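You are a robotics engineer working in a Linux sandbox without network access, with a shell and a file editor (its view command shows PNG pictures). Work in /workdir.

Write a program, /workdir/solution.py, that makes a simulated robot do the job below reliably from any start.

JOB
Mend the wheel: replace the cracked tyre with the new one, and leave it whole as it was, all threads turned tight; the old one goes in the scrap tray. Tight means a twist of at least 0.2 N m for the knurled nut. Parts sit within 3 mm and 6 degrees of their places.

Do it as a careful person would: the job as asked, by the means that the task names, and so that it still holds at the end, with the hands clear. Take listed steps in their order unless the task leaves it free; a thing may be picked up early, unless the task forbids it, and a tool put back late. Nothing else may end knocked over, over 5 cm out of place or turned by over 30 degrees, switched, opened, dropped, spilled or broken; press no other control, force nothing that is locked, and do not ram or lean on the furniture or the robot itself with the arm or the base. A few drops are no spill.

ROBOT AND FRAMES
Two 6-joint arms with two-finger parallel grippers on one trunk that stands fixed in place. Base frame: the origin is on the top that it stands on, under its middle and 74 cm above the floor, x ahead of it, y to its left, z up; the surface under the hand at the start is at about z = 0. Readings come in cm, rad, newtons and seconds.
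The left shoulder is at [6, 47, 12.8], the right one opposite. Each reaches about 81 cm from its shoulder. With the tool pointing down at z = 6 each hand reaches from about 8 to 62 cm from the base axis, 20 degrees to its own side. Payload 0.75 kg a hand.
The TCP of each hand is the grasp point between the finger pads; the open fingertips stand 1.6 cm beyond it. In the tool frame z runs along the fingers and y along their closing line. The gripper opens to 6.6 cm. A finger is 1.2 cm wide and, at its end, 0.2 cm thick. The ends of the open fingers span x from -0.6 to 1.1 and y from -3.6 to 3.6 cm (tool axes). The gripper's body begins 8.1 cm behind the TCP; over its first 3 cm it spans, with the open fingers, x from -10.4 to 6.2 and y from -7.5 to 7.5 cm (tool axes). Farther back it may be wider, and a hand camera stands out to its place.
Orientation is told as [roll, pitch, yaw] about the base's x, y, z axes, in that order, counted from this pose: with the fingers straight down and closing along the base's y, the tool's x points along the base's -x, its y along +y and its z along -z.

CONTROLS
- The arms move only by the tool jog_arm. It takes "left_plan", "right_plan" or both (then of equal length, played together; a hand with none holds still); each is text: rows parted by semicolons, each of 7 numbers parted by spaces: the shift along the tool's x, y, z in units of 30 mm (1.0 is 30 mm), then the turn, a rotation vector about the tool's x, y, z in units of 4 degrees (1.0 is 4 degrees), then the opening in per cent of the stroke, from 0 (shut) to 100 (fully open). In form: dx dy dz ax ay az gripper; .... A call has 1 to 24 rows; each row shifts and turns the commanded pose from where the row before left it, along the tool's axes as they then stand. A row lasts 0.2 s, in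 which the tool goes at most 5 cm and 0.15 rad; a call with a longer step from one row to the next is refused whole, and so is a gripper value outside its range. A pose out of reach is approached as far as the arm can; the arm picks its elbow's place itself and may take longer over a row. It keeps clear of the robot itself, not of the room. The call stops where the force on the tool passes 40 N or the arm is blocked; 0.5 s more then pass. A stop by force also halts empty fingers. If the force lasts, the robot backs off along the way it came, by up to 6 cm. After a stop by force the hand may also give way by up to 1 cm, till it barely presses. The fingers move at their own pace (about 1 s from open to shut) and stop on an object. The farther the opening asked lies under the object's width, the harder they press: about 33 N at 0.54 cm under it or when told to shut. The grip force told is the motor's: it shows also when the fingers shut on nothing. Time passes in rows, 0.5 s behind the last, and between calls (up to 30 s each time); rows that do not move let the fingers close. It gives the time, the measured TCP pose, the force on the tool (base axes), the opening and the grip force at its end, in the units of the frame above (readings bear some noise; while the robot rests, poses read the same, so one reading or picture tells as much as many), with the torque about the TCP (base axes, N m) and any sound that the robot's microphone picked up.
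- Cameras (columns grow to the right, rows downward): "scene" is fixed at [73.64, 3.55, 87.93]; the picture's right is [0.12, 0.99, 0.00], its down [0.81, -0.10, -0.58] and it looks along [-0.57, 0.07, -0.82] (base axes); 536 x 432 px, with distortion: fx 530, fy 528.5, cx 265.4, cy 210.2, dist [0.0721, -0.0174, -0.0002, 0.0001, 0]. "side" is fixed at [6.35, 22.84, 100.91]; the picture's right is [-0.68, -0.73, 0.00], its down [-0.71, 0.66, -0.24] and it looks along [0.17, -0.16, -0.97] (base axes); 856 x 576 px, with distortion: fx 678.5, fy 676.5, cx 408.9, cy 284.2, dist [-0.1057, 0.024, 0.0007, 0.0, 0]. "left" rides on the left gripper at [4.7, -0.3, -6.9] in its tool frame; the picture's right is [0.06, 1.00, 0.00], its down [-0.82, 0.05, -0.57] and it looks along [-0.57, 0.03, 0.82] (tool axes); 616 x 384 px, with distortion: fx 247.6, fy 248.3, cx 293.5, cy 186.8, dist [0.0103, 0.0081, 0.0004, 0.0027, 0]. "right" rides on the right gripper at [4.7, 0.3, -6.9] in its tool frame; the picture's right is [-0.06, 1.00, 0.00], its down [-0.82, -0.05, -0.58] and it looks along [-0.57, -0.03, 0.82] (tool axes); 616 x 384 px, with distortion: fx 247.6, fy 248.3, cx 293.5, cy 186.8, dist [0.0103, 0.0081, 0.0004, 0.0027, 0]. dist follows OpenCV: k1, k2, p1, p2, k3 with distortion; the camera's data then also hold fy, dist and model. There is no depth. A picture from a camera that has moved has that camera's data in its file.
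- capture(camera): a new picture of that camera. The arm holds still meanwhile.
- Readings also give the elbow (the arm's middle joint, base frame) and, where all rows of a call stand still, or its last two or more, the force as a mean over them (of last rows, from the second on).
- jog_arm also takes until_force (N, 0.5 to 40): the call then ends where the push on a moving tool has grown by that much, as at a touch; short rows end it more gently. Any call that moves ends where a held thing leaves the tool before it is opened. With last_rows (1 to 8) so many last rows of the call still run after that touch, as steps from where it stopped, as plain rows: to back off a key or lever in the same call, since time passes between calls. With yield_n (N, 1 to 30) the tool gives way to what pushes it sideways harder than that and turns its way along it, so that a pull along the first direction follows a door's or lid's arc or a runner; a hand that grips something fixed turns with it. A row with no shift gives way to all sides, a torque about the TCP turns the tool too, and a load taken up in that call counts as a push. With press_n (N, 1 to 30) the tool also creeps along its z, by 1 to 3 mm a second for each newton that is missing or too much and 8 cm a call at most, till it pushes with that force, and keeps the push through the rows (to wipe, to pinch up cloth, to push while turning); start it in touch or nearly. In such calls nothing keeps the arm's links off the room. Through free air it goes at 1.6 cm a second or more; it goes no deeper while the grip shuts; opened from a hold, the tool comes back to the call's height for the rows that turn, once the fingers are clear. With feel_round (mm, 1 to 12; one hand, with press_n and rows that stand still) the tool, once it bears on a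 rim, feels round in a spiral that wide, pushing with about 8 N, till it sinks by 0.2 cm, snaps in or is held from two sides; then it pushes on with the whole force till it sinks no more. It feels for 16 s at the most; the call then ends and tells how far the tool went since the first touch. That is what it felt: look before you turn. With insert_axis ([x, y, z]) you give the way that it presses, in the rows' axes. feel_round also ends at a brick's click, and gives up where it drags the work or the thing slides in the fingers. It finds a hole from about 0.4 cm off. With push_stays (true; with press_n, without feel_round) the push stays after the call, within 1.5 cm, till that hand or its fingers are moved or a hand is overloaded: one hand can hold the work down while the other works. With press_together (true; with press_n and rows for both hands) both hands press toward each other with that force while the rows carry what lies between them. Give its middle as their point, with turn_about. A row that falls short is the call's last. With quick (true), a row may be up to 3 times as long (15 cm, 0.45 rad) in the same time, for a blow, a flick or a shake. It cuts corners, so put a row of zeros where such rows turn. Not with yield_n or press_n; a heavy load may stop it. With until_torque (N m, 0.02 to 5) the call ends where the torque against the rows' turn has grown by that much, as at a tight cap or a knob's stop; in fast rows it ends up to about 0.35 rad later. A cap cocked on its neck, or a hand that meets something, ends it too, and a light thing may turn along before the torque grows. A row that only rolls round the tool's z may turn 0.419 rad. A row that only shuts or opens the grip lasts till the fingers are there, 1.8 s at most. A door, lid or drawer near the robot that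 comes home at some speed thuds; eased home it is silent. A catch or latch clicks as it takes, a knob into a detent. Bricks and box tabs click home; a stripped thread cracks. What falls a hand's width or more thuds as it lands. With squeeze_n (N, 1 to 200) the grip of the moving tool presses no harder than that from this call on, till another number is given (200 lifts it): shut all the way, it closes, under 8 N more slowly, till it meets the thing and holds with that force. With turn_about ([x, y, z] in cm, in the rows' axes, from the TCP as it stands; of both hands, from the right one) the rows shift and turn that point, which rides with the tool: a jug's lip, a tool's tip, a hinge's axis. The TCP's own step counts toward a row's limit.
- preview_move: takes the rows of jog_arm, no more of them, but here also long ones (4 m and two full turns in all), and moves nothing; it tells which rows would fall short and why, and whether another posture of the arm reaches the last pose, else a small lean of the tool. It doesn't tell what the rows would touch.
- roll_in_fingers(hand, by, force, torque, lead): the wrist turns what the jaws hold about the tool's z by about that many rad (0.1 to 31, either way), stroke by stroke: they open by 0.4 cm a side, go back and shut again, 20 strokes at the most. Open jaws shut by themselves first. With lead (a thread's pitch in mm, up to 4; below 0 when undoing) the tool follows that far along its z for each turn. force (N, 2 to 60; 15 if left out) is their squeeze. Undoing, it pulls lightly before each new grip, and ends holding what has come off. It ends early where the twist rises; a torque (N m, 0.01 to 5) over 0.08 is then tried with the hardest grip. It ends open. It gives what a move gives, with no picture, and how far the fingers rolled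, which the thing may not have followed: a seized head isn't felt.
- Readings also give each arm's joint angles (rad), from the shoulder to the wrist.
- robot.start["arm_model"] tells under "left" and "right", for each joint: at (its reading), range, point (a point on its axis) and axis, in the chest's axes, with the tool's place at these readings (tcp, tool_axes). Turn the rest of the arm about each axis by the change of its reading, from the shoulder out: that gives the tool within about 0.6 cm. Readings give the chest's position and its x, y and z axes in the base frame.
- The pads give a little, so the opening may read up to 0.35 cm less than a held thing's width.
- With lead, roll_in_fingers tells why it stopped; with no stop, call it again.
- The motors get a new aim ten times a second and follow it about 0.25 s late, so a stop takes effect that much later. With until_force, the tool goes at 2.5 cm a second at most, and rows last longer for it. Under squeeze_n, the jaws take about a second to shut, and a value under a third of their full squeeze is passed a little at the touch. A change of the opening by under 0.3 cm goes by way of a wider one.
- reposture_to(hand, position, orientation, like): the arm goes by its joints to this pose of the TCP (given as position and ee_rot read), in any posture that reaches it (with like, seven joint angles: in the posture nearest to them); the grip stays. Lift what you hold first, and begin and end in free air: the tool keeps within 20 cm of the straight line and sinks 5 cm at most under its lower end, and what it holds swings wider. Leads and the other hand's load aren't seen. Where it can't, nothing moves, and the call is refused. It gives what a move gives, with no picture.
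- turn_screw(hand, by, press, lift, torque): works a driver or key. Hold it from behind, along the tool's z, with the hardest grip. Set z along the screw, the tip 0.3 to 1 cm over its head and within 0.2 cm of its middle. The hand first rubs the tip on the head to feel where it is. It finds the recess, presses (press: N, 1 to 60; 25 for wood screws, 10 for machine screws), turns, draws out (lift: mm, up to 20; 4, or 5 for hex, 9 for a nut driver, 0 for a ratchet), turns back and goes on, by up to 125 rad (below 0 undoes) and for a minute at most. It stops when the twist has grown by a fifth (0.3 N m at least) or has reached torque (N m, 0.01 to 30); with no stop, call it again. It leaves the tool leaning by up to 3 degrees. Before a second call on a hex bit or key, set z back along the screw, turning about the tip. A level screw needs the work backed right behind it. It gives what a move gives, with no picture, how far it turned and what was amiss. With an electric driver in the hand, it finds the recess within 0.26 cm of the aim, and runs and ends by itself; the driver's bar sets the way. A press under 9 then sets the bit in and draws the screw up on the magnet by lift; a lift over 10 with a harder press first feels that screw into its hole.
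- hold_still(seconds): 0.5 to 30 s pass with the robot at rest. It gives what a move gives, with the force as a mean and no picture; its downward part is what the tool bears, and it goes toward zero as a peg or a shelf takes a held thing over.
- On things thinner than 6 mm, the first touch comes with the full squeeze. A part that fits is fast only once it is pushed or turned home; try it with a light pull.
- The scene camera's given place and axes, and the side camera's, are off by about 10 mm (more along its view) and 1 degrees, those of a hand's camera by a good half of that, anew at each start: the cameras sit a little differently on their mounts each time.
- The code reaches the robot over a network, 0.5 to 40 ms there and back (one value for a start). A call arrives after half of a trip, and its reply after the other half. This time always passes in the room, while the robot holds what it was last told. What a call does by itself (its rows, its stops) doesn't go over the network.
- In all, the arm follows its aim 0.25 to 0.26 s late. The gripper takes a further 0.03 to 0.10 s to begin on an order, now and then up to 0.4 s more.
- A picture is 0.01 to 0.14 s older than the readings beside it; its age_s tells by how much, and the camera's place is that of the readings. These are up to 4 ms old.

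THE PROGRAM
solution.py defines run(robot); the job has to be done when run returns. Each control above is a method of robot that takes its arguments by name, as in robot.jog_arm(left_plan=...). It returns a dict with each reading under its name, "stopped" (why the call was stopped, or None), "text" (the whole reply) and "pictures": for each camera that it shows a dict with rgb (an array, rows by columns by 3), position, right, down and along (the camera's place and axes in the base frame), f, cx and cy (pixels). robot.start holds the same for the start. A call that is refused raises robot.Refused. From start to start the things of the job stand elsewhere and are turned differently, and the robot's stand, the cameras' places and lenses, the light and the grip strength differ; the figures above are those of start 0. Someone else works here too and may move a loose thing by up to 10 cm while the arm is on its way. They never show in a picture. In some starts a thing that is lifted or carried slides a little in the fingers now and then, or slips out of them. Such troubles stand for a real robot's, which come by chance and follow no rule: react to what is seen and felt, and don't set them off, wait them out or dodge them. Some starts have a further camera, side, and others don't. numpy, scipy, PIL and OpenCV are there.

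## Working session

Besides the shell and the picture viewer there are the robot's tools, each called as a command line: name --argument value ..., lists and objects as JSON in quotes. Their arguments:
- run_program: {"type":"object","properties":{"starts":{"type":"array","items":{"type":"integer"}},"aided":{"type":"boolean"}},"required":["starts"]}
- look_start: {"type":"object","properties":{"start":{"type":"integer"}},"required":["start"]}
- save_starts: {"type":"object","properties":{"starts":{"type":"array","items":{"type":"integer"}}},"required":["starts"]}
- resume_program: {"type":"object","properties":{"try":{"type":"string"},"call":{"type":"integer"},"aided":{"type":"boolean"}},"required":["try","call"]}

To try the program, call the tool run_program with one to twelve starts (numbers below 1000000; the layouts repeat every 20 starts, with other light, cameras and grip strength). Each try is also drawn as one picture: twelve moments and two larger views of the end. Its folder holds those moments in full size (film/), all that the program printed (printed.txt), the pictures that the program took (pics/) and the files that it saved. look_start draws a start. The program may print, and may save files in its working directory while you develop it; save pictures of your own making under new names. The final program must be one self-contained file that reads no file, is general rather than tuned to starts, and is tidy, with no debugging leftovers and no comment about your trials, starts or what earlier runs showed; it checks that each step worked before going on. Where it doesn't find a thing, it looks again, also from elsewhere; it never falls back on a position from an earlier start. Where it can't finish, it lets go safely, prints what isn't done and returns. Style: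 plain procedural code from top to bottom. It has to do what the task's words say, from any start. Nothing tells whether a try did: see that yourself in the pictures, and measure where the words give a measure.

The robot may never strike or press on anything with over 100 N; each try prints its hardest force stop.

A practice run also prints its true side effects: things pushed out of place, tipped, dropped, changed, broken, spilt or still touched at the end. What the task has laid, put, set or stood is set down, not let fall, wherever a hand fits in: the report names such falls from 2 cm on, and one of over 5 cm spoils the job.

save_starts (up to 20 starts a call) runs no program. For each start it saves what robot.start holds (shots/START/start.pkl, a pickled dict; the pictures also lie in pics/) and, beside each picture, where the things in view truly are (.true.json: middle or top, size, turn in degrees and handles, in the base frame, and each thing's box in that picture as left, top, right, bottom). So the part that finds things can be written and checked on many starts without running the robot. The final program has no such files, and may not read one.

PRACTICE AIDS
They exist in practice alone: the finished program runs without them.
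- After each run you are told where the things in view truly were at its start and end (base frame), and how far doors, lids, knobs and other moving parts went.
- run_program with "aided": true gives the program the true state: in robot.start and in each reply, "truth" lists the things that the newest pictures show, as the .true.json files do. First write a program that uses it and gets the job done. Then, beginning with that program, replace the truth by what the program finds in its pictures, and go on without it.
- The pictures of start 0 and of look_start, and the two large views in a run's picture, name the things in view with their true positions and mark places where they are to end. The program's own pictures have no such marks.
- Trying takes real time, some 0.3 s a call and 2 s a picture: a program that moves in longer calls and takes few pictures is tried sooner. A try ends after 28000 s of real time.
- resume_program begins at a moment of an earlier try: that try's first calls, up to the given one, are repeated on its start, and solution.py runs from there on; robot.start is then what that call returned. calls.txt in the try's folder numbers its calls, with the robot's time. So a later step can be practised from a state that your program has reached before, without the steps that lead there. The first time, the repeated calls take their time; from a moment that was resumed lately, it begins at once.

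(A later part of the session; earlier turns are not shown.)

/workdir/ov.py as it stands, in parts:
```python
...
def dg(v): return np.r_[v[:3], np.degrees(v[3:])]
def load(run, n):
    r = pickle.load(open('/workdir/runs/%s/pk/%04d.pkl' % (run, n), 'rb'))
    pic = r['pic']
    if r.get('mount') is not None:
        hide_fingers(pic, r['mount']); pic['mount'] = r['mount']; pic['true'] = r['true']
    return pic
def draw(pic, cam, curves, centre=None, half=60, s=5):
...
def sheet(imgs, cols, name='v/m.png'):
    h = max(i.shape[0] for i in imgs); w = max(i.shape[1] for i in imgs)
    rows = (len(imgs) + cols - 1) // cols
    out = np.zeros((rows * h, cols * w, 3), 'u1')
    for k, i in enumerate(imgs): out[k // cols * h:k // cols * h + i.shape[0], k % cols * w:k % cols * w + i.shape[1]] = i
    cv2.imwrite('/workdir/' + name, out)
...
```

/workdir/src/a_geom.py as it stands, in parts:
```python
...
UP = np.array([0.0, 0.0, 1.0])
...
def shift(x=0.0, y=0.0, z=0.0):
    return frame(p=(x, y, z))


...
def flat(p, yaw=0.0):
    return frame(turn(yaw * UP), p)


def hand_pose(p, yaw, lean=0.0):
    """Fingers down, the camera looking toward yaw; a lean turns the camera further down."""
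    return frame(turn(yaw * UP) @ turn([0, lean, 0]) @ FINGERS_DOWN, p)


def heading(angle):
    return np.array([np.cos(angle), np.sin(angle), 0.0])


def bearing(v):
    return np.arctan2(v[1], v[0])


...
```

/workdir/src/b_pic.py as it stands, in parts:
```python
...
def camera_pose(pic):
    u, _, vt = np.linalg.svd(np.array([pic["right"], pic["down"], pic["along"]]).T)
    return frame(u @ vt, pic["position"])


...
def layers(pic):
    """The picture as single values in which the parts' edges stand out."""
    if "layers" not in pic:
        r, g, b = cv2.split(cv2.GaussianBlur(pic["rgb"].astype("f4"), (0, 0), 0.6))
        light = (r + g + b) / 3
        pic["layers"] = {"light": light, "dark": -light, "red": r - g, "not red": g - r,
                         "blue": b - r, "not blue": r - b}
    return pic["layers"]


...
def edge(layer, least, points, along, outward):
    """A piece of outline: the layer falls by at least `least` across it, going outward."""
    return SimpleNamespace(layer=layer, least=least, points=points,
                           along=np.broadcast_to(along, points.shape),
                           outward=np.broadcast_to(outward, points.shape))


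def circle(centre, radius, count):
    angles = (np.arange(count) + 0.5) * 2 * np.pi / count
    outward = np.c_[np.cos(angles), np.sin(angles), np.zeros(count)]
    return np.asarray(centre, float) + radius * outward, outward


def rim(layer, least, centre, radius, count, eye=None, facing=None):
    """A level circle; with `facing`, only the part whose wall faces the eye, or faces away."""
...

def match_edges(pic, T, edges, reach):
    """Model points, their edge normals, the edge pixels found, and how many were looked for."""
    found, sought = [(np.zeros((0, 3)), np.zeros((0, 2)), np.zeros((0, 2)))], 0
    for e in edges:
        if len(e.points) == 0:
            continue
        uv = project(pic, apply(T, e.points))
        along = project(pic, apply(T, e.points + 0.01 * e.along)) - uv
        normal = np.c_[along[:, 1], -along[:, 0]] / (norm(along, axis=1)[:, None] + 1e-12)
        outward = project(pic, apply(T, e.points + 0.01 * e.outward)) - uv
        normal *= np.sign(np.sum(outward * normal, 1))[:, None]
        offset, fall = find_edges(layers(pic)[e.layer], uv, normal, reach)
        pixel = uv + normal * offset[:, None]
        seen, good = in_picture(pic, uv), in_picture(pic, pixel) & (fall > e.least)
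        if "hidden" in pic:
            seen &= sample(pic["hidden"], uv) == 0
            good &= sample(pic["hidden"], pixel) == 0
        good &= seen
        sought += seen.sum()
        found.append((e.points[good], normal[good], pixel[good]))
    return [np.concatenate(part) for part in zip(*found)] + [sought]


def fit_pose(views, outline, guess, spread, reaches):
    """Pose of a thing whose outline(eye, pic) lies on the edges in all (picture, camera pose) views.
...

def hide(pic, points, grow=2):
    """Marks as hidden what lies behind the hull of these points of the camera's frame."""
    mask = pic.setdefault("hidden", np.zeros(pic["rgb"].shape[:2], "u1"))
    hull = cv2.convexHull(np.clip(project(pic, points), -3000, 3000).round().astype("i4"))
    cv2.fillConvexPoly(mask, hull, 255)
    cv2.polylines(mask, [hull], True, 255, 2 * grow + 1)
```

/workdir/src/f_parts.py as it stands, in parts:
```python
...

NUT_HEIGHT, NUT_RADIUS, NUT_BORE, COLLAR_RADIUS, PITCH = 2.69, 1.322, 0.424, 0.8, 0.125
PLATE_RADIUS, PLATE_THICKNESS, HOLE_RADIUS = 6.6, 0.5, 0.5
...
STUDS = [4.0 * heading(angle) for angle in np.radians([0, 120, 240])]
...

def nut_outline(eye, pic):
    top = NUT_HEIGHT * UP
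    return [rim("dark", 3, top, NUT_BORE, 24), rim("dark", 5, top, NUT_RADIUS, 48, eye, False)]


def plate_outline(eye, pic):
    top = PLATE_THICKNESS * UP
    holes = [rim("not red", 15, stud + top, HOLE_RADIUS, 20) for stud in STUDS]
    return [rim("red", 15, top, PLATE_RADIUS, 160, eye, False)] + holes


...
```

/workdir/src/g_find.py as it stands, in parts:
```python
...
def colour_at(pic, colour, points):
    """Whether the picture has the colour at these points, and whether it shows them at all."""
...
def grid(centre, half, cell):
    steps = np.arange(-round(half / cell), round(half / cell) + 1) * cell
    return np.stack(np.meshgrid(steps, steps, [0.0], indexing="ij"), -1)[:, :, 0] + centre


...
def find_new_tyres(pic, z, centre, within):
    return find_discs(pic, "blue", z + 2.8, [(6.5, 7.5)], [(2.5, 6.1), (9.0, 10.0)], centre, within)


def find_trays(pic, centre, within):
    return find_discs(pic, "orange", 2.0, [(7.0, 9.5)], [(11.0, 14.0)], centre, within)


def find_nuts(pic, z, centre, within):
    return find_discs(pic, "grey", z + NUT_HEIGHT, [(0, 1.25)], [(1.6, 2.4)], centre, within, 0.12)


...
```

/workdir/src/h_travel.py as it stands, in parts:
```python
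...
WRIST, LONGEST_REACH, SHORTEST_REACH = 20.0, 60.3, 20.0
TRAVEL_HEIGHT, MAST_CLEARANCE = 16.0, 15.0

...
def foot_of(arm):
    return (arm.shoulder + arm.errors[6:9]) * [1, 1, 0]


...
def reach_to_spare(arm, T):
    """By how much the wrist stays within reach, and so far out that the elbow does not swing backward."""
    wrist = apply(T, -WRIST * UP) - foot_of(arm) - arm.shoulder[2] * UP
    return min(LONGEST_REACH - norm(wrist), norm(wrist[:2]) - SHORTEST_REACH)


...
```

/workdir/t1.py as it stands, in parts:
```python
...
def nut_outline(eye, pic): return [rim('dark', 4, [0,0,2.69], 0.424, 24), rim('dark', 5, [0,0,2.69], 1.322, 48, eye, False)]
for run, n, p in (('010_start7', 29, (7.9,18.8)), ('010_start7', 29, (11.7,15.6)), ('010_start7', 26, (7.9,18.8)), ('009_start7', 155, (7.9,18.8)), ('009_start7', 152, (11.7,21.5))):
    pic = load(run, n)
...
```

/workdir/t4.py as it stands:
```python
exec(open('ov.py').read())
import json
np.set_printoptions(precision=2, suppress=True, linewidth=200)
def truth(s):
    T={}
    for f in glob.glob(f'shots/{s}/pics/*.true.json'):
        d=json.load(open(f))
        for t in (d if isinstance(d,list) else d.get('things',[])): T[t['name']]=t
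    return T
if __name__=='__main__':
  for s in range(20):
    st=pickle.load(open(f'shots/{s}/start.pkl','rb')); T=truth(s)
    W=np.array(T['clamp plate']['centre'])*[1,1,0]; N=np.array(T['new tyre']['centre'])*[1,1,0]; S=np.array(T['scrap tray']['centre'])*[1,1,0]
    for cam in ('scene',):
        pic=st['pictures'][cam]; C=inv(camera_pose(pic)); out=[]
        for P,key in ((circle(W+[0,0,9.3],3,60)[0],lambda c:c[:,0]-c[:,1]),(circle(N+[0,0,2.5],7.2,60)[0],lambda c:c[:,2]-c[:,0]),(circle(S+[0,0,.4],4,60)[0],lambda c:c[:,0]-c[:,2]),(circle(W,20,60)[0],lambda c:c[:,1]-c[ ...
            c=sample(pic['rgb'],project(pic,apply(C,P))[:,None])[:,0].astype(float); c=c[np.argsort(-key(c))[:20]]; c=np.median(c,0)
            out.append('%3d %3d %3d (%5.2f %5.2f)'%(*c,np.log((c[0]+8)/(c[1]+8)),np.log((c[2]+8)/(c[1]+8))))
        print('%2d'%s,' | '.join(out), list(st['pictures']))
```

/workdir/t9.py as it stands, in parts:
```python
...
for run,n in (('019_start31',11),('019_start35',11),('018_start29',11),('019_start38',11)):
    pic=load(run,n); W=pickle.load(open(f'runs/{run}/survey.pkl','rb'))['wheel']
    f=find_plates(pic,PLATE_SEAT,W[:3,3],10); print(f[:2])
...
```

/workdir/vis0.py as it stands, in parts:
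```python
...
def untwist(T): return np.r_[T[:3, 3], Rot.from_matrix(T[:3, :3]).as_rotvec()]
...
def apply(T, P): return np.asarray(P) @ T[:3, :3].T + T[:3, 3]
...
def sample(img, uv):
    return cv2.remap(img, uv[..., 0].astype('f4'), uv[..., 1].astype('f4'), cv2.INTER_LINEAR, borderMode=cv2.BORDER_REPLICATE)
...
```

View /workdir/v/m.png

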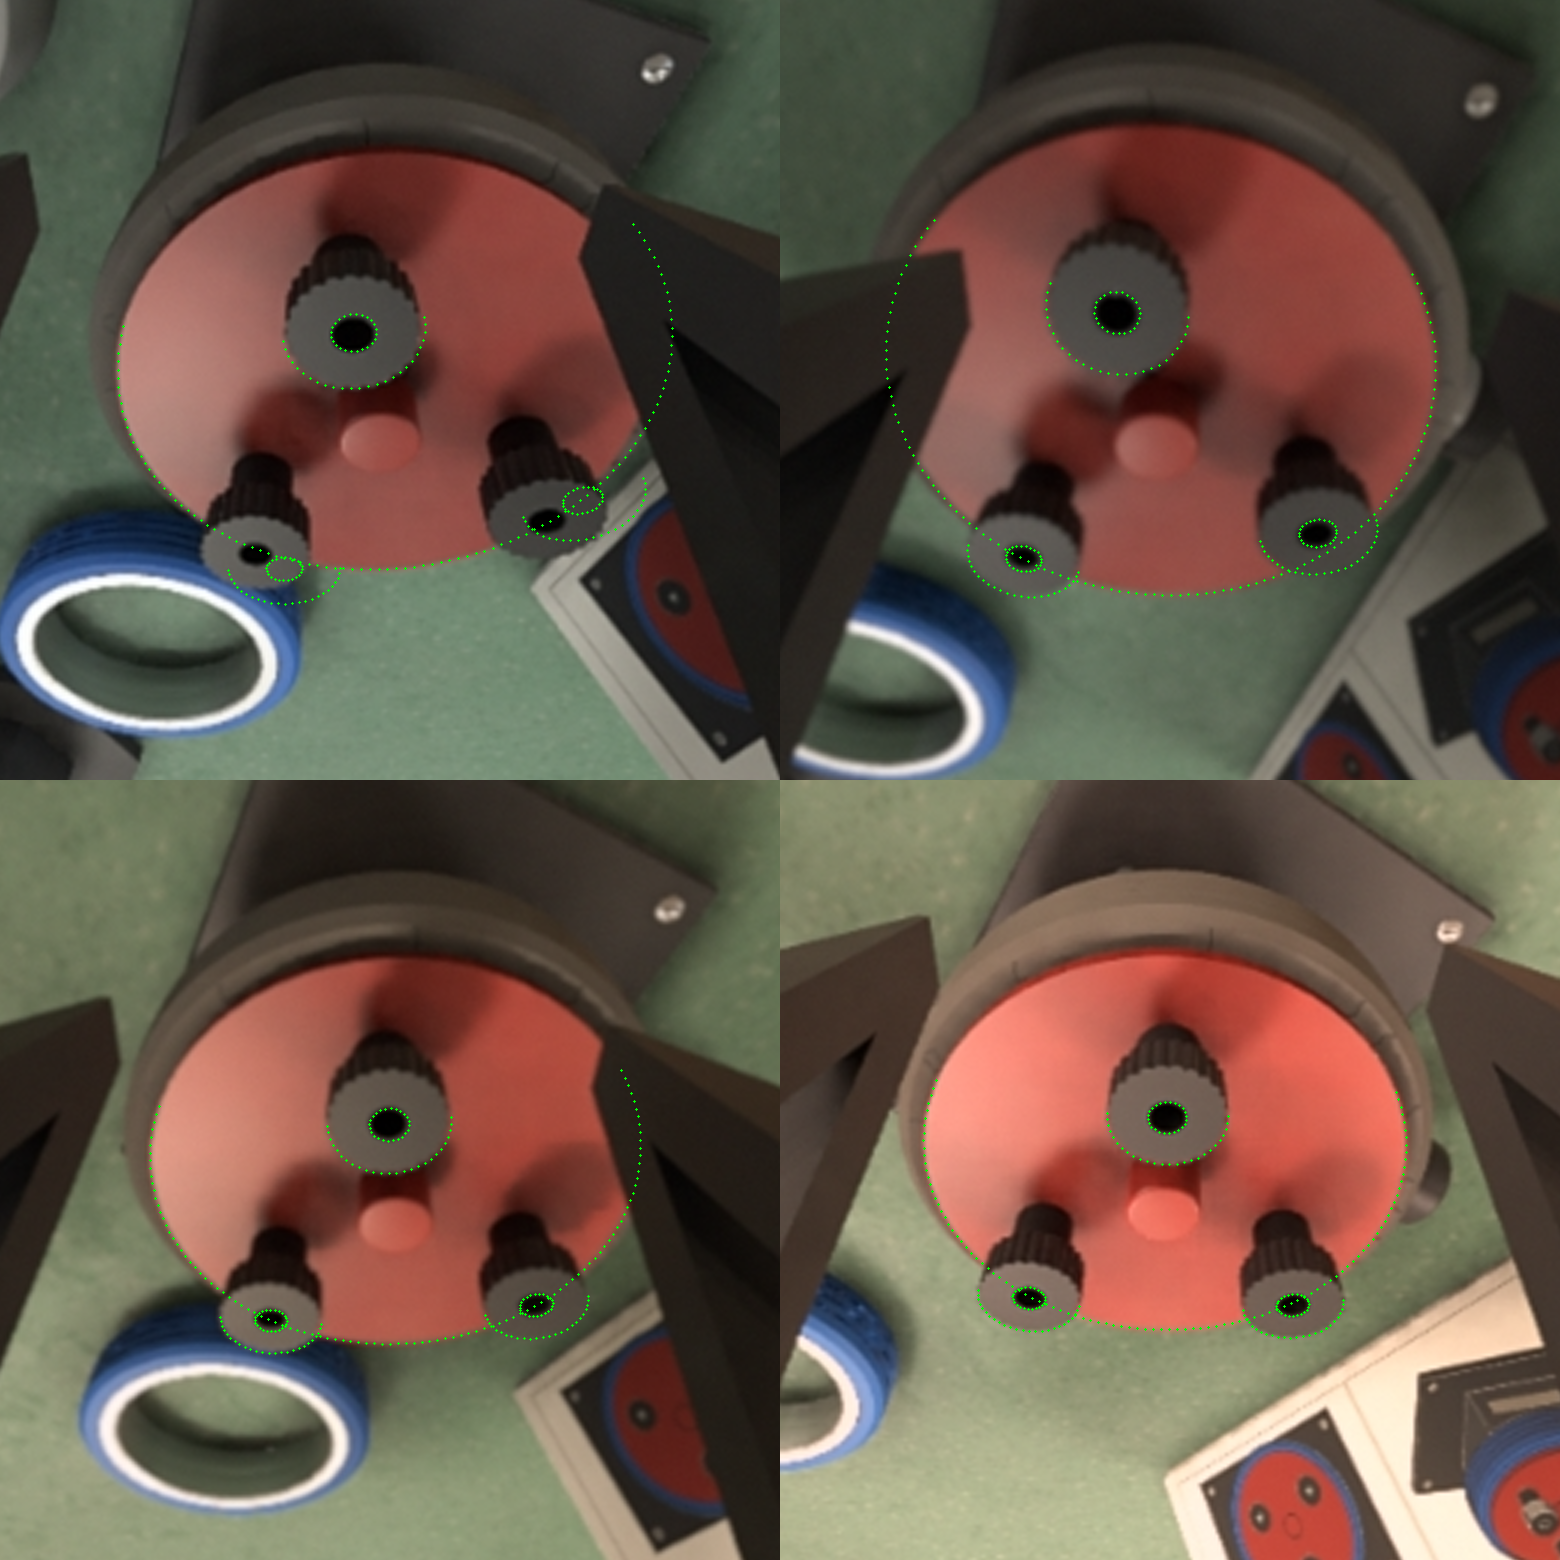

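```bash
cd /workdir && cat > src/i_room.py <<'E'


# ---------------------------------------------------------------- room on the table

MAP_CENTRE, MAP_HALF = np.array([20.0, 0.0, 0.0]), 70
CELLS = grid(MAP_CENTRE, MAP_HALF, 1.0)


def map_table(job, pics):
    """For each cell, how far it is to anything but bare table, and to anything that may be tall."""
    table = np.any([colour_at(pic, "table", CELLS)[0] > 0.5 for pic in pics], 0)
    table = cv2.medianBlur(table.astype("u1"), 3)
    low = table.copy()
    for pose, radius in ((job.wheel, 17), (job.tray, 17), (job.new_tyre.pose, 12)):
        low |= norm((CELLS - pose[:3, 3])[..., :2], axis=-1) < radius
    low &= norm(CELLS, axis=-1) > MAST_RADIUS
    job.free, job.headroom = (cv2.distanceTransform(mask, cv2.DIST_L2, 5) - 0.5 for mask in (table, low))


def on_map(distances, points):
    cells = np.atleast_2d(points)[..., 1::-1] - MAP_CENTRE[1::-1] + MAP_HALF
    return sample(distances, cells).reshape(np.shape(points)[:-1])


def spot_scores(job, arm, radius, taken):
    """How good each cell is for laying a part down: on bare table, and with room and reach all round it."""
    wheel = job.wheel[:3, 3]
    out, off = norm(CELLS - foot_of(arm), axis=-1), norm(CELLS - wheel, axis=-1)
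    gap = job.free - radius
    for p, other in taken:
        gap = np.minimum(gap, norm(CELLS - p, axis=-1) - other - radius - 0.5)
    way = np.min([on_map(job.headroom, CELLS + (wheel - CELLS) * share) for share in np.linspace(0, 0.7, 12)], 0)
    spare = np.min([out - SHORTEST_REACH, 56 - out, job.headroom - 7, off - 10, 3 * (way - radius - 3)], 0)
    score = np.minimum(spare, 11) + 0.4 * np.minimum(gap, 7) - 0.04 * off
    return np.where((gap > 2) & (spare > 1), score, -np.inf)


def choose_spot(job, part, arms, taken):
    """Gives the part the arm that is to lay it down, and the place."""
    best = -np.inf
    for arm in arms:
        spare = reach_to_spare(arm, hand_pose(part.home[:3, 3] * [1, 1, 0] + TRAVEL_HEIGHT * UP, 0))
        scores = spot_scores(job, arm, part.kind.radius, taken) + min(spare, 5)
        if spare > 0 and scores.max() > best:
            best, part.arm = scores.max(), arm
            part.spot = CELLS[np.unravel_index(np.argmax(scores), scores.shape)]
    return best > -np.inf
E
sed -i 's/^TRAVEL_HEIGHT, MAST_CLEARANCE = 16.0, 15.0/TRAVEL_HEIGHT, MAST_RADIUS, MAST_CLEARANCE = 16.0, 4.5, 15.0/' src/h_travel.py
cat > t10.py <<'E'
src=open('t4.py').read().split("if __name__")[0]; exec(src)
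imgs=[]
for s in range(20):
    run='%s_start%d'%('018' if s<10 else '019',s+20); R=pickle.load(open(f'runs/{run}/survey.pkl','rb')); T=truth(s)
    job=SimpleNamespace(wheel=R['wheel'],arms=R['arms']); W=job.wheel[:3,3]; Wt=np.array(T['clamp plate']['centre'])*[1,1,0]
    scenes=[R['start'],R['scene']]
    for p in scenes: p['pose']=camera_pose(p)
    pics=scenes+list(R['hands'].values())
    ty=max(f for p in scenes for f in [(a,tuple(b)) for a,b in find_new_tyres(p,0,W,45)[:1]])
    tr=max(f for p in scenes for f in [(a,tuple(b)) for a,b in find_trays(p,W,45)[:1]])
    job.tray=flat(tr[1]); job.new_tyre=SimpleNamespace(pose=flat(ty[1]))
    map_table(job,pics)
    parts=[SimpleNamespace(home=job.wheel,kind=SimpleNamespace(radius=6.6))]+[SimpleNamespace(home=job.wheel@shift(*st),kind=SimpleNamespace(radius=1.32)) for st in STUDS]
    taken=[]; out=[]
    im=np.zeros(job.free.shape+(3,),'u1'); im[job.headroom>0]=(90,90,90); im[job.free>0]=(60,140,60)
    k=3; im=cv2.resize(im,None,fx=k,fy=k,interpolation=cv2.INTER_NEAREST)
    px=lambda p:(int((p[1]+70.5)*k),int((p[0]+50.5)*k))
    for part in parts:
        ok=choose_spot(job,part,job.arms.values(),taken)
        if not ok: out.append('NONE'); continue
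        taken.append((part.spot,part.kind.radius)); out.append('%s r%.0f h%.0f f%.0f'%(part.arm.name[0],norm(part.spot-foot_of(part.arm)),on_map(job.headroom,part.spot),on_map(job.free,part.spot)))
        cv2.circle(im,px(part.spot),int(part.kind.radius*k),Y if part.arm.name=='left' else C,-1)
    off=W-Wt; L=T['leaflet']; a=np.radians(L['yaw']); c=np.array(L['centre'])*[1,1,0]+off
    cv2.polylines(im,[np.array([px(c+i*21*heading(a)+j*9.65*heading(a+np.pi/2)) for i,j in((1,1),(1,-1),(-1,-1),(-1,1))])],True,(255,0,255),1)
    for p,r in((W,7.6),(np.array(T['new tyre']['centre'])+off,7.6),(off,4.5),(off+[6,47,0],10),(off+[6,-47,0],10)): cv2.circle(im,px(p),int(r*k),(255,0,255),1)
    cv2.putText(im,str(s),(5,110),0,.7,(255,255,255),2)
    print(s,'%.2f'%ty[0],(ty[1]-np.array(T['new tyre']['centre'])-off)[:2],'%.2f'%tr[0],(tr[1]-np.array(T['scrap tray']['centre'])-off)[:2],out)
    imgs.append(im[80:400])
sheet(imgs,4)
E
time python3 t10.py
```

```text
0 0.77 [ 0.2  -0.05] 0.60 [ 0.   -0.25] ['l r27 h12 f10', 'l r36 h19 f5', 'l r40 h15 f10', 'r r37 h18 f4']
1 0.70 [-0.15  0.  ] 0.68 [-0.25 -0.25] ['r r36 h16 f14', 'r r36 h16 f8', 'r r31 h16 f4', 'r r28 h14 f8']
2 0.81 [-0.25  0.6 ] 0.74 [ 0.25 -0.5 ] ['r r35 h15 f15', 'l r38 h20 f9', 'l r31 h18 f7', 'r r38 h15 f7']
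3 0.78 [0.6 0.5] 0.83 [-1. -1.] ['l r28 h14 f13', 'l r29 h17 f4', 'l r42 h14 f6', 'r r36 h18 f8']
4 0.84 [0.   0.45] 0.69 [0. 0.] ['l r29 h12 f10', 'r r31 h16 f5', 'l r40 h18 f11', 'r r38 h14 f7']
5 0.88 [-0.25 -0.1 ] 0.72 [0.25 0.25] ['r r23 h11 f10', 'r r38 h14 f14', 'l r30 h16 f11', 'r r28 h14 f4']
6 0.82 [-0.1  0.2] 0.79 [ 0.25 -0.5 ] ['r r28 h14 f11', 'r r30 h20 f6', 'r r29 h18 f4', 'r r29 h15 f4']
7 0.82 [ 0.25 -0.25] 0.77 [0.25 0.25] ['l r28 h15 f14', 'l r28 h17 f4', 'l r35 h13 f4', 'r r39 h18 f7']
8 0.69 [ 0.   -0.75] 0.69 [0.25 0.25] ['r r35 h16 f9', 'r r30 h21 f4', 'r r28 h15 f8', 'r r47 h16 f16']
9 0.85 [-0.15  0.45] 0.73 [ 0. -0.] ['l r39 h16 f9', 'r r35 h16 f5', 'l r28 h18 f4', 'r r36 h16 f5']
10 0.72 [-0.25 -0.8 ] 0.63 [0.5 0.5] ['l r31 h18 f9', 'r r31 h14 f4', 'l r43 h20 f15', 'r r30 h14 f4']
11 0.83 [0.65 0.4 ] 0.51 [-1.  -0.5] ['NONE', 'r r28 h16 f11', 'r r29 h14 f6', 'r r32 h13 f13']
12 0.81 [-0.6 -0.2] 0.55 [0.5 0.5] ['r r30 h13 f10', 'r r29 h17 f5', 'l r32 h18 f8', 'r r27 h16 f4']
13 0.77 [-0.85 -0.15] 0.74 [ 0.5  -0.25] ['l r31 h18 f9', 'l r44 h13 f4', 'l r44 h14 f4', 'r r37 h24 f9']
14 0.84 [ 0.  -0.6] 0.64 [0.25 0.75] ['r r30 h16 f9', 'r r30 h16 f4', 'l r31 h18 f8', 'r r28 h16 f8']
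15 0.77 [-0.05  0.1 ] 0.82 [-0.25 -1.  ] ['r r24 h12 f12', 'r r31 h12 f6', 'l r28 h15 f8', 'r r24 h11 f8']
16 0.80 [-0.05 -0.15] 0.59 [ 3.   -1.75] ['l r41 h12 f12', 'l r42 h19 f8', 'l r44 h19 f13', 'l r38 h17 f4']
17 0.67 [0.55 0.3 ] 0.72 [0.   0.25] ['l r45 h12 f10', 'l r27 h14 f12', 'l r28 h16 f4', 'r r35 h18 f5']
18 0.77 [-0.1   0.25] 0.75 [0.25 0.  ] ['l r31 h17 f9', 'l r46 h14 f4', 'l r37 h24 f4', 'r r34 h21 f6']
19 0.82 [0.65 0.5 ] 0.71 [-0.25  0.5 ] ['l r30 h17 f11', 'l r37 h23 f4', 'l r41 h13 f4', 'r r34 h19 f10']
real	0m7.364s
user	0m6.897s
sys	0m0.488s
```

View /workdir/v/m.png

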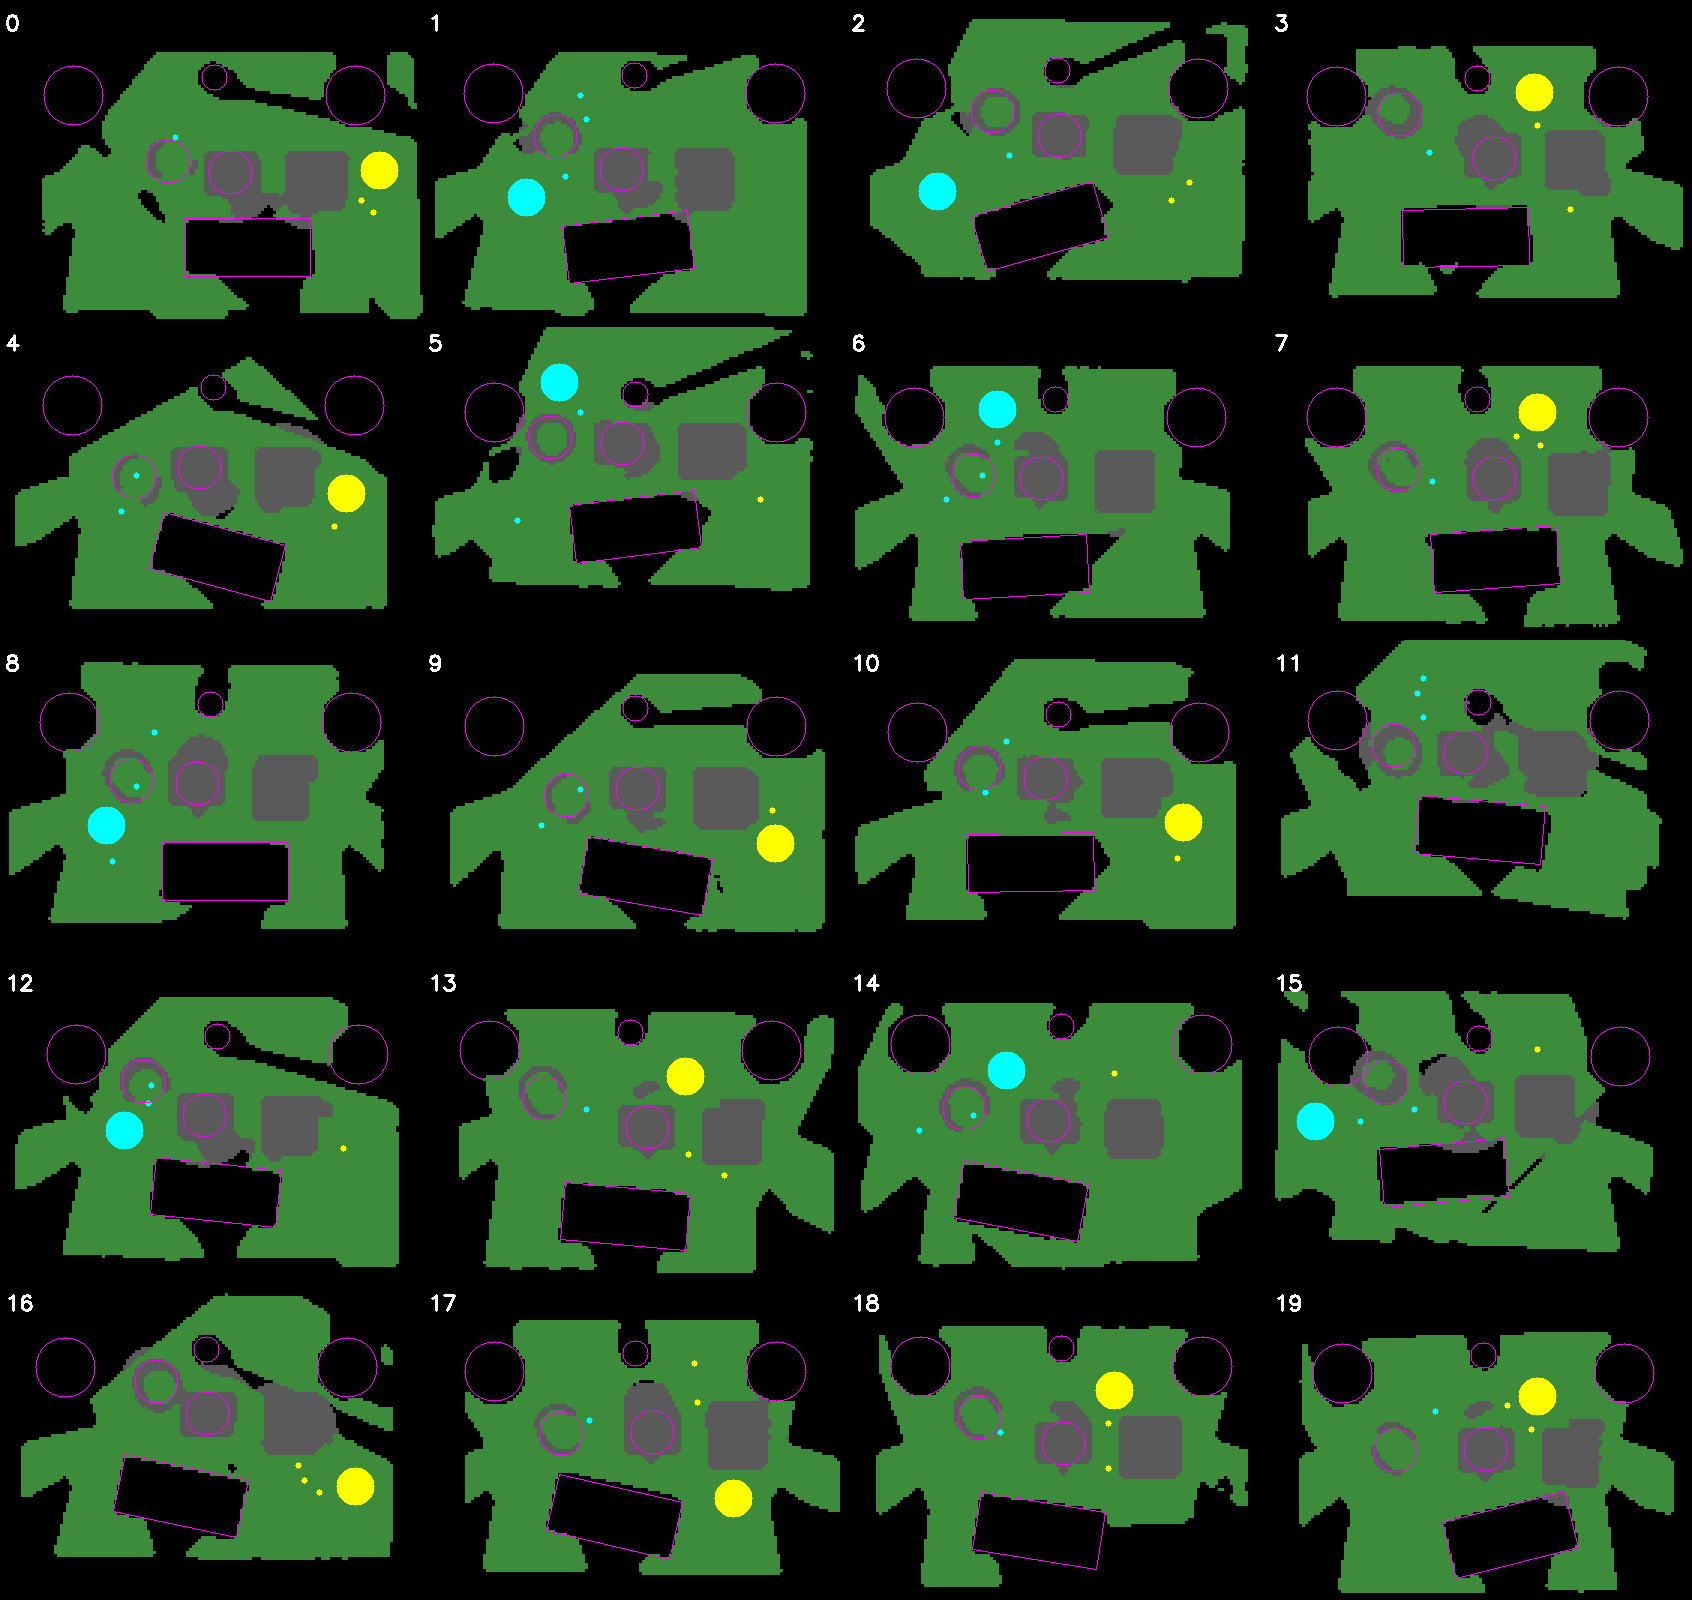

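```bash
cd /workdir && ls runs/009_start7/pk | tr '\n' ' '; grep -n "picture" runs/009_start7/dbg.txt | head -12; cat > t11.py <<'E'
exec(open('ov.py').read())
ns=sorted(int(os.path.basename(f)[:4]) for f in glob.glob('runs/009_start7/pk/*.pkl'))
imgs=[]
for n in ns[:15]:
    pic=load('009_start7',n); im=cv2.resize(pic['rgb'][:260,170:430,::-1],None,fx=1.5,fy=1.5,interpolation=cv2.INTER_CUBIC).copy(); cv2.putText(im,'%d z=%.1f'%(n,pic['true'][2,3]),(5,20),0,.6,Y,1); imgs.append(im)
sheet(imgs,5)
E
python3 t11.py
```

```text
0005.pkl 0036.pkl 0039.pkl 0045.pkl 0047.pkl 0050.pkl 0052.pkl 0057.pkl 0088.pkl 0091.pkl 0097.pkl 0099.pkl 0102.pkl 0104.pkl 0109.pkl 0141.pkl 0144.pkl 0150.pkl 0152.pkl 0155.pkl 0157.pkl 0160.pkl 0162.pkl 0164.pkl 0166.pkl 0168.pkl 5:#5 picture left
45:#36 picture left
48:#39 picture left
54:#45 picture left
56:#47 picture left
59:#50 picture left
61:#52 picture left
67:#57 picture left
107:#88 picture left
110:#91 picture left
116:#97 picture left
118:#99 picture left
```

View /workdir/v/m.png

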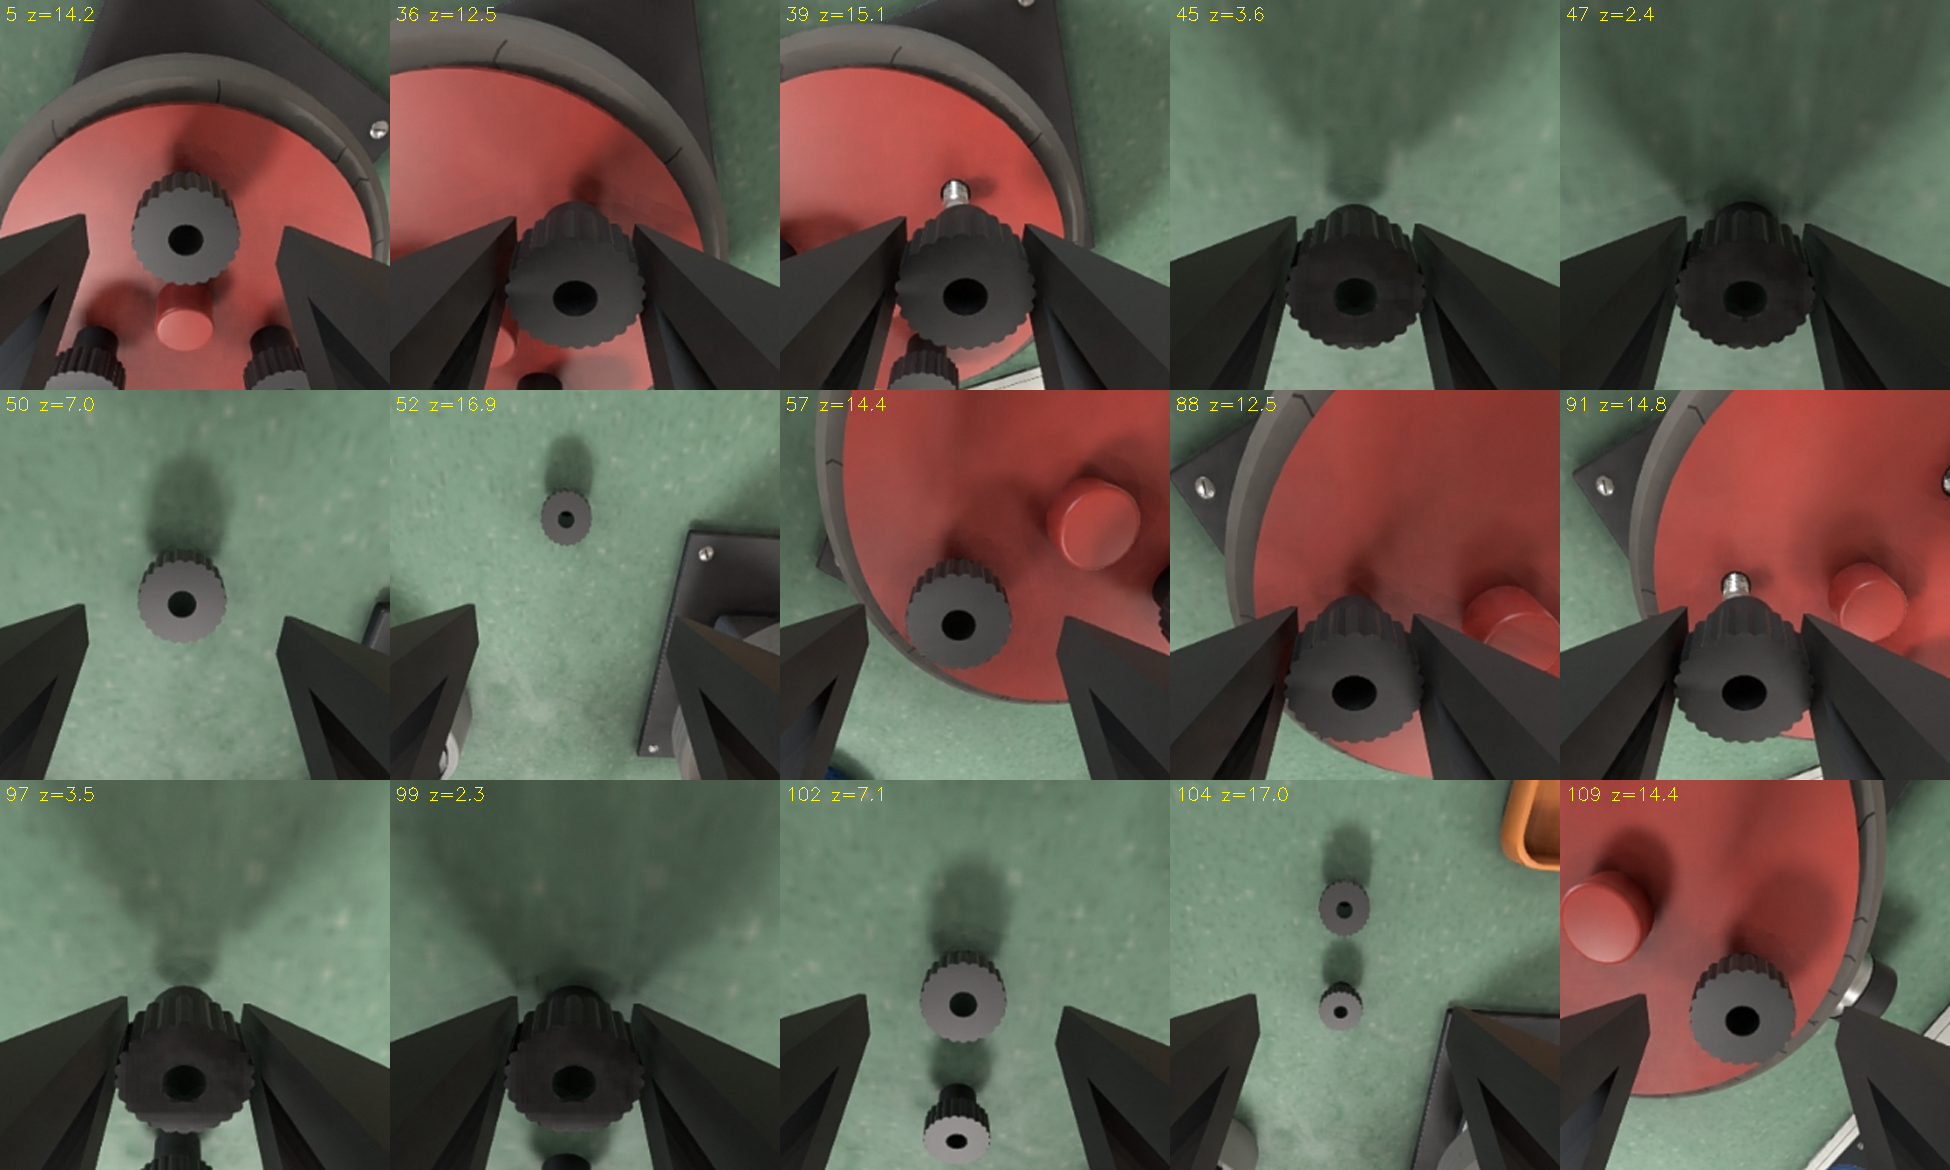

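```bash
cd /workdir && python3 - <<'E'
s=open('src/b_pic.py').read()
s=s.replace('''                         "blue": b - r, "not blue": r - b}''','''                         "blue": b - r, "not blue": r - b,
                         "dull": np.minimum(np.minimum(r, g), b) - np.maximum(np.maximum(r, g), b)}''')
s=s.replace('''def match_edges(''','''def sight_misses(eye, points, cylinder):
    """Whether the lines from the eye through the points pass by an upright (radius, low, high) cylinder."""
    radius, low, high = cylinder
    rays = points - eye
    ends = np.sort([(z - eye[2]) / (rays[:, 2] + 1e-9) for z in (low, high)], 0)
    nearest = np.clip(-rays[:, :2] @ eye[:2] / (np.sum(rays[:, :2] ** 2, 1) + 1e-9), *ends)
    return norm(eye[:2] + nearest[:, None] * rays[:, :2], axis=1) > radius


def silhouette(layer, least, eye, cylinders):
    """The outer outline of a stack of cylinders."""
    pieces = []
    for radius, low, high in cylinders:
        for z, sense in ((low, -1), (high, 1)):
            points, outward = circle(z * UP, radius, 48)
            pieces.append((points, np.cross(UP, outward), outward + sense * UP))
        if norm(eye[:2]) > 2 * radius:
            heights = np.arange(low + 0.2, high - 0.1, 0.15)
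            for side in (1, -1):
                outward = heading(bearing(eye) + side * np.arccos(radius / norm(eye[:2])))
                pieces.append(np.broadcast_arrays(radius * outward + np.outer(heights, UP), UP, outward))
    points, along, outward = (np.concatenate(part) for part in zip(*pieces))
    keep = np.all([sight_misses(eye, points + 0.02 * outward, cylinder) for cylinder in cylinders], 0)
    return edge(layer, least, points[keep], along[keep], outward[keep])


def match_edges(''')
s=s.replace('''def hide(''','''def best_fit(pic, outline, guesses, spread, reaches):
    fits = [fit_pose([(pic, pic["pose"])], outline, guess, spread, reaches) for guess in guesses]
    return max(fits, key=lambda fit: fit.hits * fit.share)


def hide(''')
open('src/b_pic.py','w').write(s)
s=open('src/f_parts.py').read()
i=s.index('def nut_outline'); j=s.index('def plate_outline')
s=s[:i]+'''def nut_outline(eye, pic):
    shape = [(COLLAR_RADIUS, 0, COLLAR_HEIGHT), (NUT_RADIUS, COLLAR_HEIGHT, NUT_HEIGHT)]
    ends = [z for z, shown in ((NUT_HEIGHT, eye[2] > NUT_HEIGHT + 3), (0, eye[2] < -3)) if shown]
    return [silhouette("dull", 3, eye, shape)] + [rim("dark", 2, z * UP, NUT_BORE, 24) for z in ends]


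'''+s[j:]
s=s.replace("NUT_HEIGHT, NUT_RADIUS, NUT_BORE, COLLAR_RADIUS, PITCH = 2.69, 1.322, 0.424, 0.8, 0.125","NUT_HEIGHT, NUT_RADIUS, NUT_BORE, PITCH = 2.69, 1.322, 0.424, 0.125\nCOLLAR_HEIGHT, COLLAR_RADIUS = 1.6, 0.8")
open('src/f_parts.py','w').write(s)
E
cat > t11.py <<'E'
exec(open('ov.py').read())
imgs=[]
for n in (36,39,45,47,88,91,97,99,141,144,150,152):
    pic=load('009_start7',n); pic['pose']=pic['mount']
    guess=inv(hand_pose(2.6*UP,0))
    fit=best_fit(pic,nut_outline,[guess],[.3,.1,.4,.05,.2,.001],(10,6,3,2,2))
    print(n,fit.hits,'%.2f'%fit.share,dg(untwist(inv(guess)@fit.pose)), dg(np.sqrt(np.diag(inv(fit.info[:5,:5])))[[0,1,2,3,4,4]]))
    E=nut_outline(apply(inv(fit.pose),pic['pose'][:3,3]),pic)
    imgs.append(draw(pic,pic['pose'],[(apply(fit.pose,e.points),G) for e in E],apply(fit.pose,1.8*UP),65,3))
for n,P in ((50,[12,16,0]),(52,[12,16,0]),(102,[12,22,0]),(104,[12,22,0]),(155,[8,19,0]),(157,[8,19,0])):
    pic=load('009_start7',n); pic['pose']=pic['true']@pic['mount']
    f=find_nuts(pic,0,np.array(P,float),12); print(n,[('%.2f'%a,b[:2]) for a,b in f])
    for a,b in f[:4]:
        fit=best_fit(pic,nut_outline,[flat(b)],[.3,.3,.3,.02,.02,.001],(6,3,2,2))
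        print('   ',fit.hits,'%.2f'%fit.share,dg(untwist(fit.pose)))
        if a==f[0][0]:
            E=nut_outline(apply(inv(fit.pose),pic['pose'][:3,3]),pic)
            imgs.append(draw(pic,pic['pose'],[(apply(fit.pose,e.points),G) for e in E],apply(fit.pose,1.8*UP),65,3))
sheet(imgs,5)
E
python3 t11.py
```

```text
36 65 0.96 [-0.156  0.001  0.181 -0.112  1.246 -0.   ] [0.022 0.023 0.03  0.566 0.45  0.45 ]
39 57 0.88 [-0.044  0.016  0.155  0.182 -1.44   0.   ] [0.026 0.037 0.033 0.878 0.567 0.567]
45 61 0.94 [-0.068  0.02   0.18   0.351 -1.266  0.   ] [0.02  0.027 0.031 0.723 0.503 0.503]
47 54 0.81 [-0.16  -0.003  0.207 -0.249  1.055 -0.   ] [0.033 0.03  0.034 0.756 0.532 0.532]
88 54 0.82 [-0.086 -0.003  0.251  0.043  1.115  0.   ] [0.022 0.021 0.039 0.5   0.481 0.481]
91 57 0.86 [-0.07  -0.014  0.25  -0.162  0.646  0.   ] [0.025 0.022 0.04  0.519 0.507 0.507]
97 50 0.76 [-0.06   0.005  0.214  0.184  0.909 -0.   ] [0.024 0.021 0.04  0.529 0.48  0.48 ]
99 45 0.69 [-0.056 -0.018  0.197 -0.163  1.244  0.   ] [0.036 0.031 0.043 0.74  0.554 0.554]
141 64 0.94 [-0.092  0.008  0.104  0.398  1.506 -0.   ] [0.022 0.023 0.031 0.573 0.462 0.462]
144 57 0.85 [-0.078 -0.006  0.08   0.099  1.663 -0.   ] [0.024 0.021 0.033 0.531 0.519 0.519]
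150 63 0.94 [-0.092  0.     0.113  0.179  1.386  0.   ] [0.021 0.02  0.031 0.535 0.469 0.469]
152 54 0.81 [-0.076 -0.008  0.11   0.007  1.06   0.   ] [0.036 0.05  0.039 1.18  0.605 0.605]
50 [('0.83', array([11.88, 16.  ])), ('0.59', array([19.08, 15.28])), ('0.48', array([6.36, 5.44])), ('0.48', array([18.84,  6.16])), ('0.45', array([20.4 , 15.28])), ('0.42', array([21.72, 15.28]))]
    81 0.91 [11.87  15.986  0.004 -0.046 -0.008  0.   ]
    6 0.07 [19.122 15.274 -0.001 -0.175  0.105  0.   ]
    4 0.05 [ 6.345  5.433  0.023 -0.005  0.005  0.   ]
    2 0.04 [18.883  6.181 -0.005 -0.012  0.023 -0.   ]
52 [('0.84', array([11.76, 15.88])), ('0.48', array([19.44, 14.56])), ('0.46', array([19.2,  6.4])), ('0.35', array([19.2 , 12.04])), ('0.29', array([19.2 ,  7.72])), ('0.27', array([23.4 , 14.68]))]
    80 0.90 [11.727 15.859  0.002 -0.023  0.043  0.   ]
    11 0.11 [19.524 14.471  0.051  0.022  0.028 -0.   ]
    11 0.21 [19.131  6.439 -0.045  0.019 -0.061 -0.   ]
    15 0.17 [19.3   12.08   0.026 -0.041  0.078 -0.   ]
102 [('0.83', array([11.88, 21.88])), ('0.82', array([12.  , 16.12])), ('0.46', array([18.84, 12.16])), ('0.38', array([11.64, 17.32])), ('0.28', array([18.72, 13.48]))]
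    77 0.86 [11.882 21.896  0.019  0.06  -0.089  0.   ]
    108 0.97 [11.971 16.084  0.028  0.411  0.059  0.   ]
    2 0.05 [18.922 12.178  0.022 -0.015  0.063 -0.   ]
    15 0.14 [11.623 17.381 -0.035 -0.044 -0.031 -0.   ]
104 [('0.87', array([11.88, 16.  ])), ('0.83', array([11.76, 21.76])), ('0.46', array([19.2, 12.4])), ('0.32', array([21.96, 15.4 ]))]
    95 0.97 [11.818 16.006  0.127  0.46  -0.06   0.   ]
    80 0.89 [11.741 21.793  0.064  0.063 -0.072  0.   ]
    6 0.13 [19.127 12.382 -0.013  0.013 -0.052  0.   ]
    0 0.00 [21.956 15.395 -0.     0.003 -0.002 -0.   ]
155 [('0.83', array([ 8.  , 19.12])), ('0.82', array([11.6 , 21.88])), ('0.73', array([11.6 , 16.24])), ('0.45', array([11.6 , 17.56])), ('0.44', array([7.4, 8.8])), ('0.38', array([3.32, 7.96]))]
    81 0.90 [ 8.03  19.117 -0.067  0.158 -0.056  0.   ]
    69 0.78 [11.668 21.849 -0.011  0.028  0.024 -0.   ]
    50 0.98 [11.763 16.129  0.062  0.106  0.031 -0.   ]
    5 0.10 [11.547 17.608 -0.04  -0.002 -0.082 -0.   ]
157 [('0.85', array([11.72, 16.  ])), ('0.83', array([ 7.88, 19.12])), ('0.83', array([11.48, 21.88])), ('0.50', array([18.92, 15.04]))]
    89 0.92 [11.665 16.057  0.085  0.137 -0.005  0.   ]
    84 0.94 [ 7.912 19.112  0.007 -0.044  0.151 -0.   ]
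    89 0.99 [11.6   21.821 -0.053 -0.223 -0.005  0.   ]
    15 0.14 [18.79  15.099 -0.072 -0.045 -0.085  0.   ]
```

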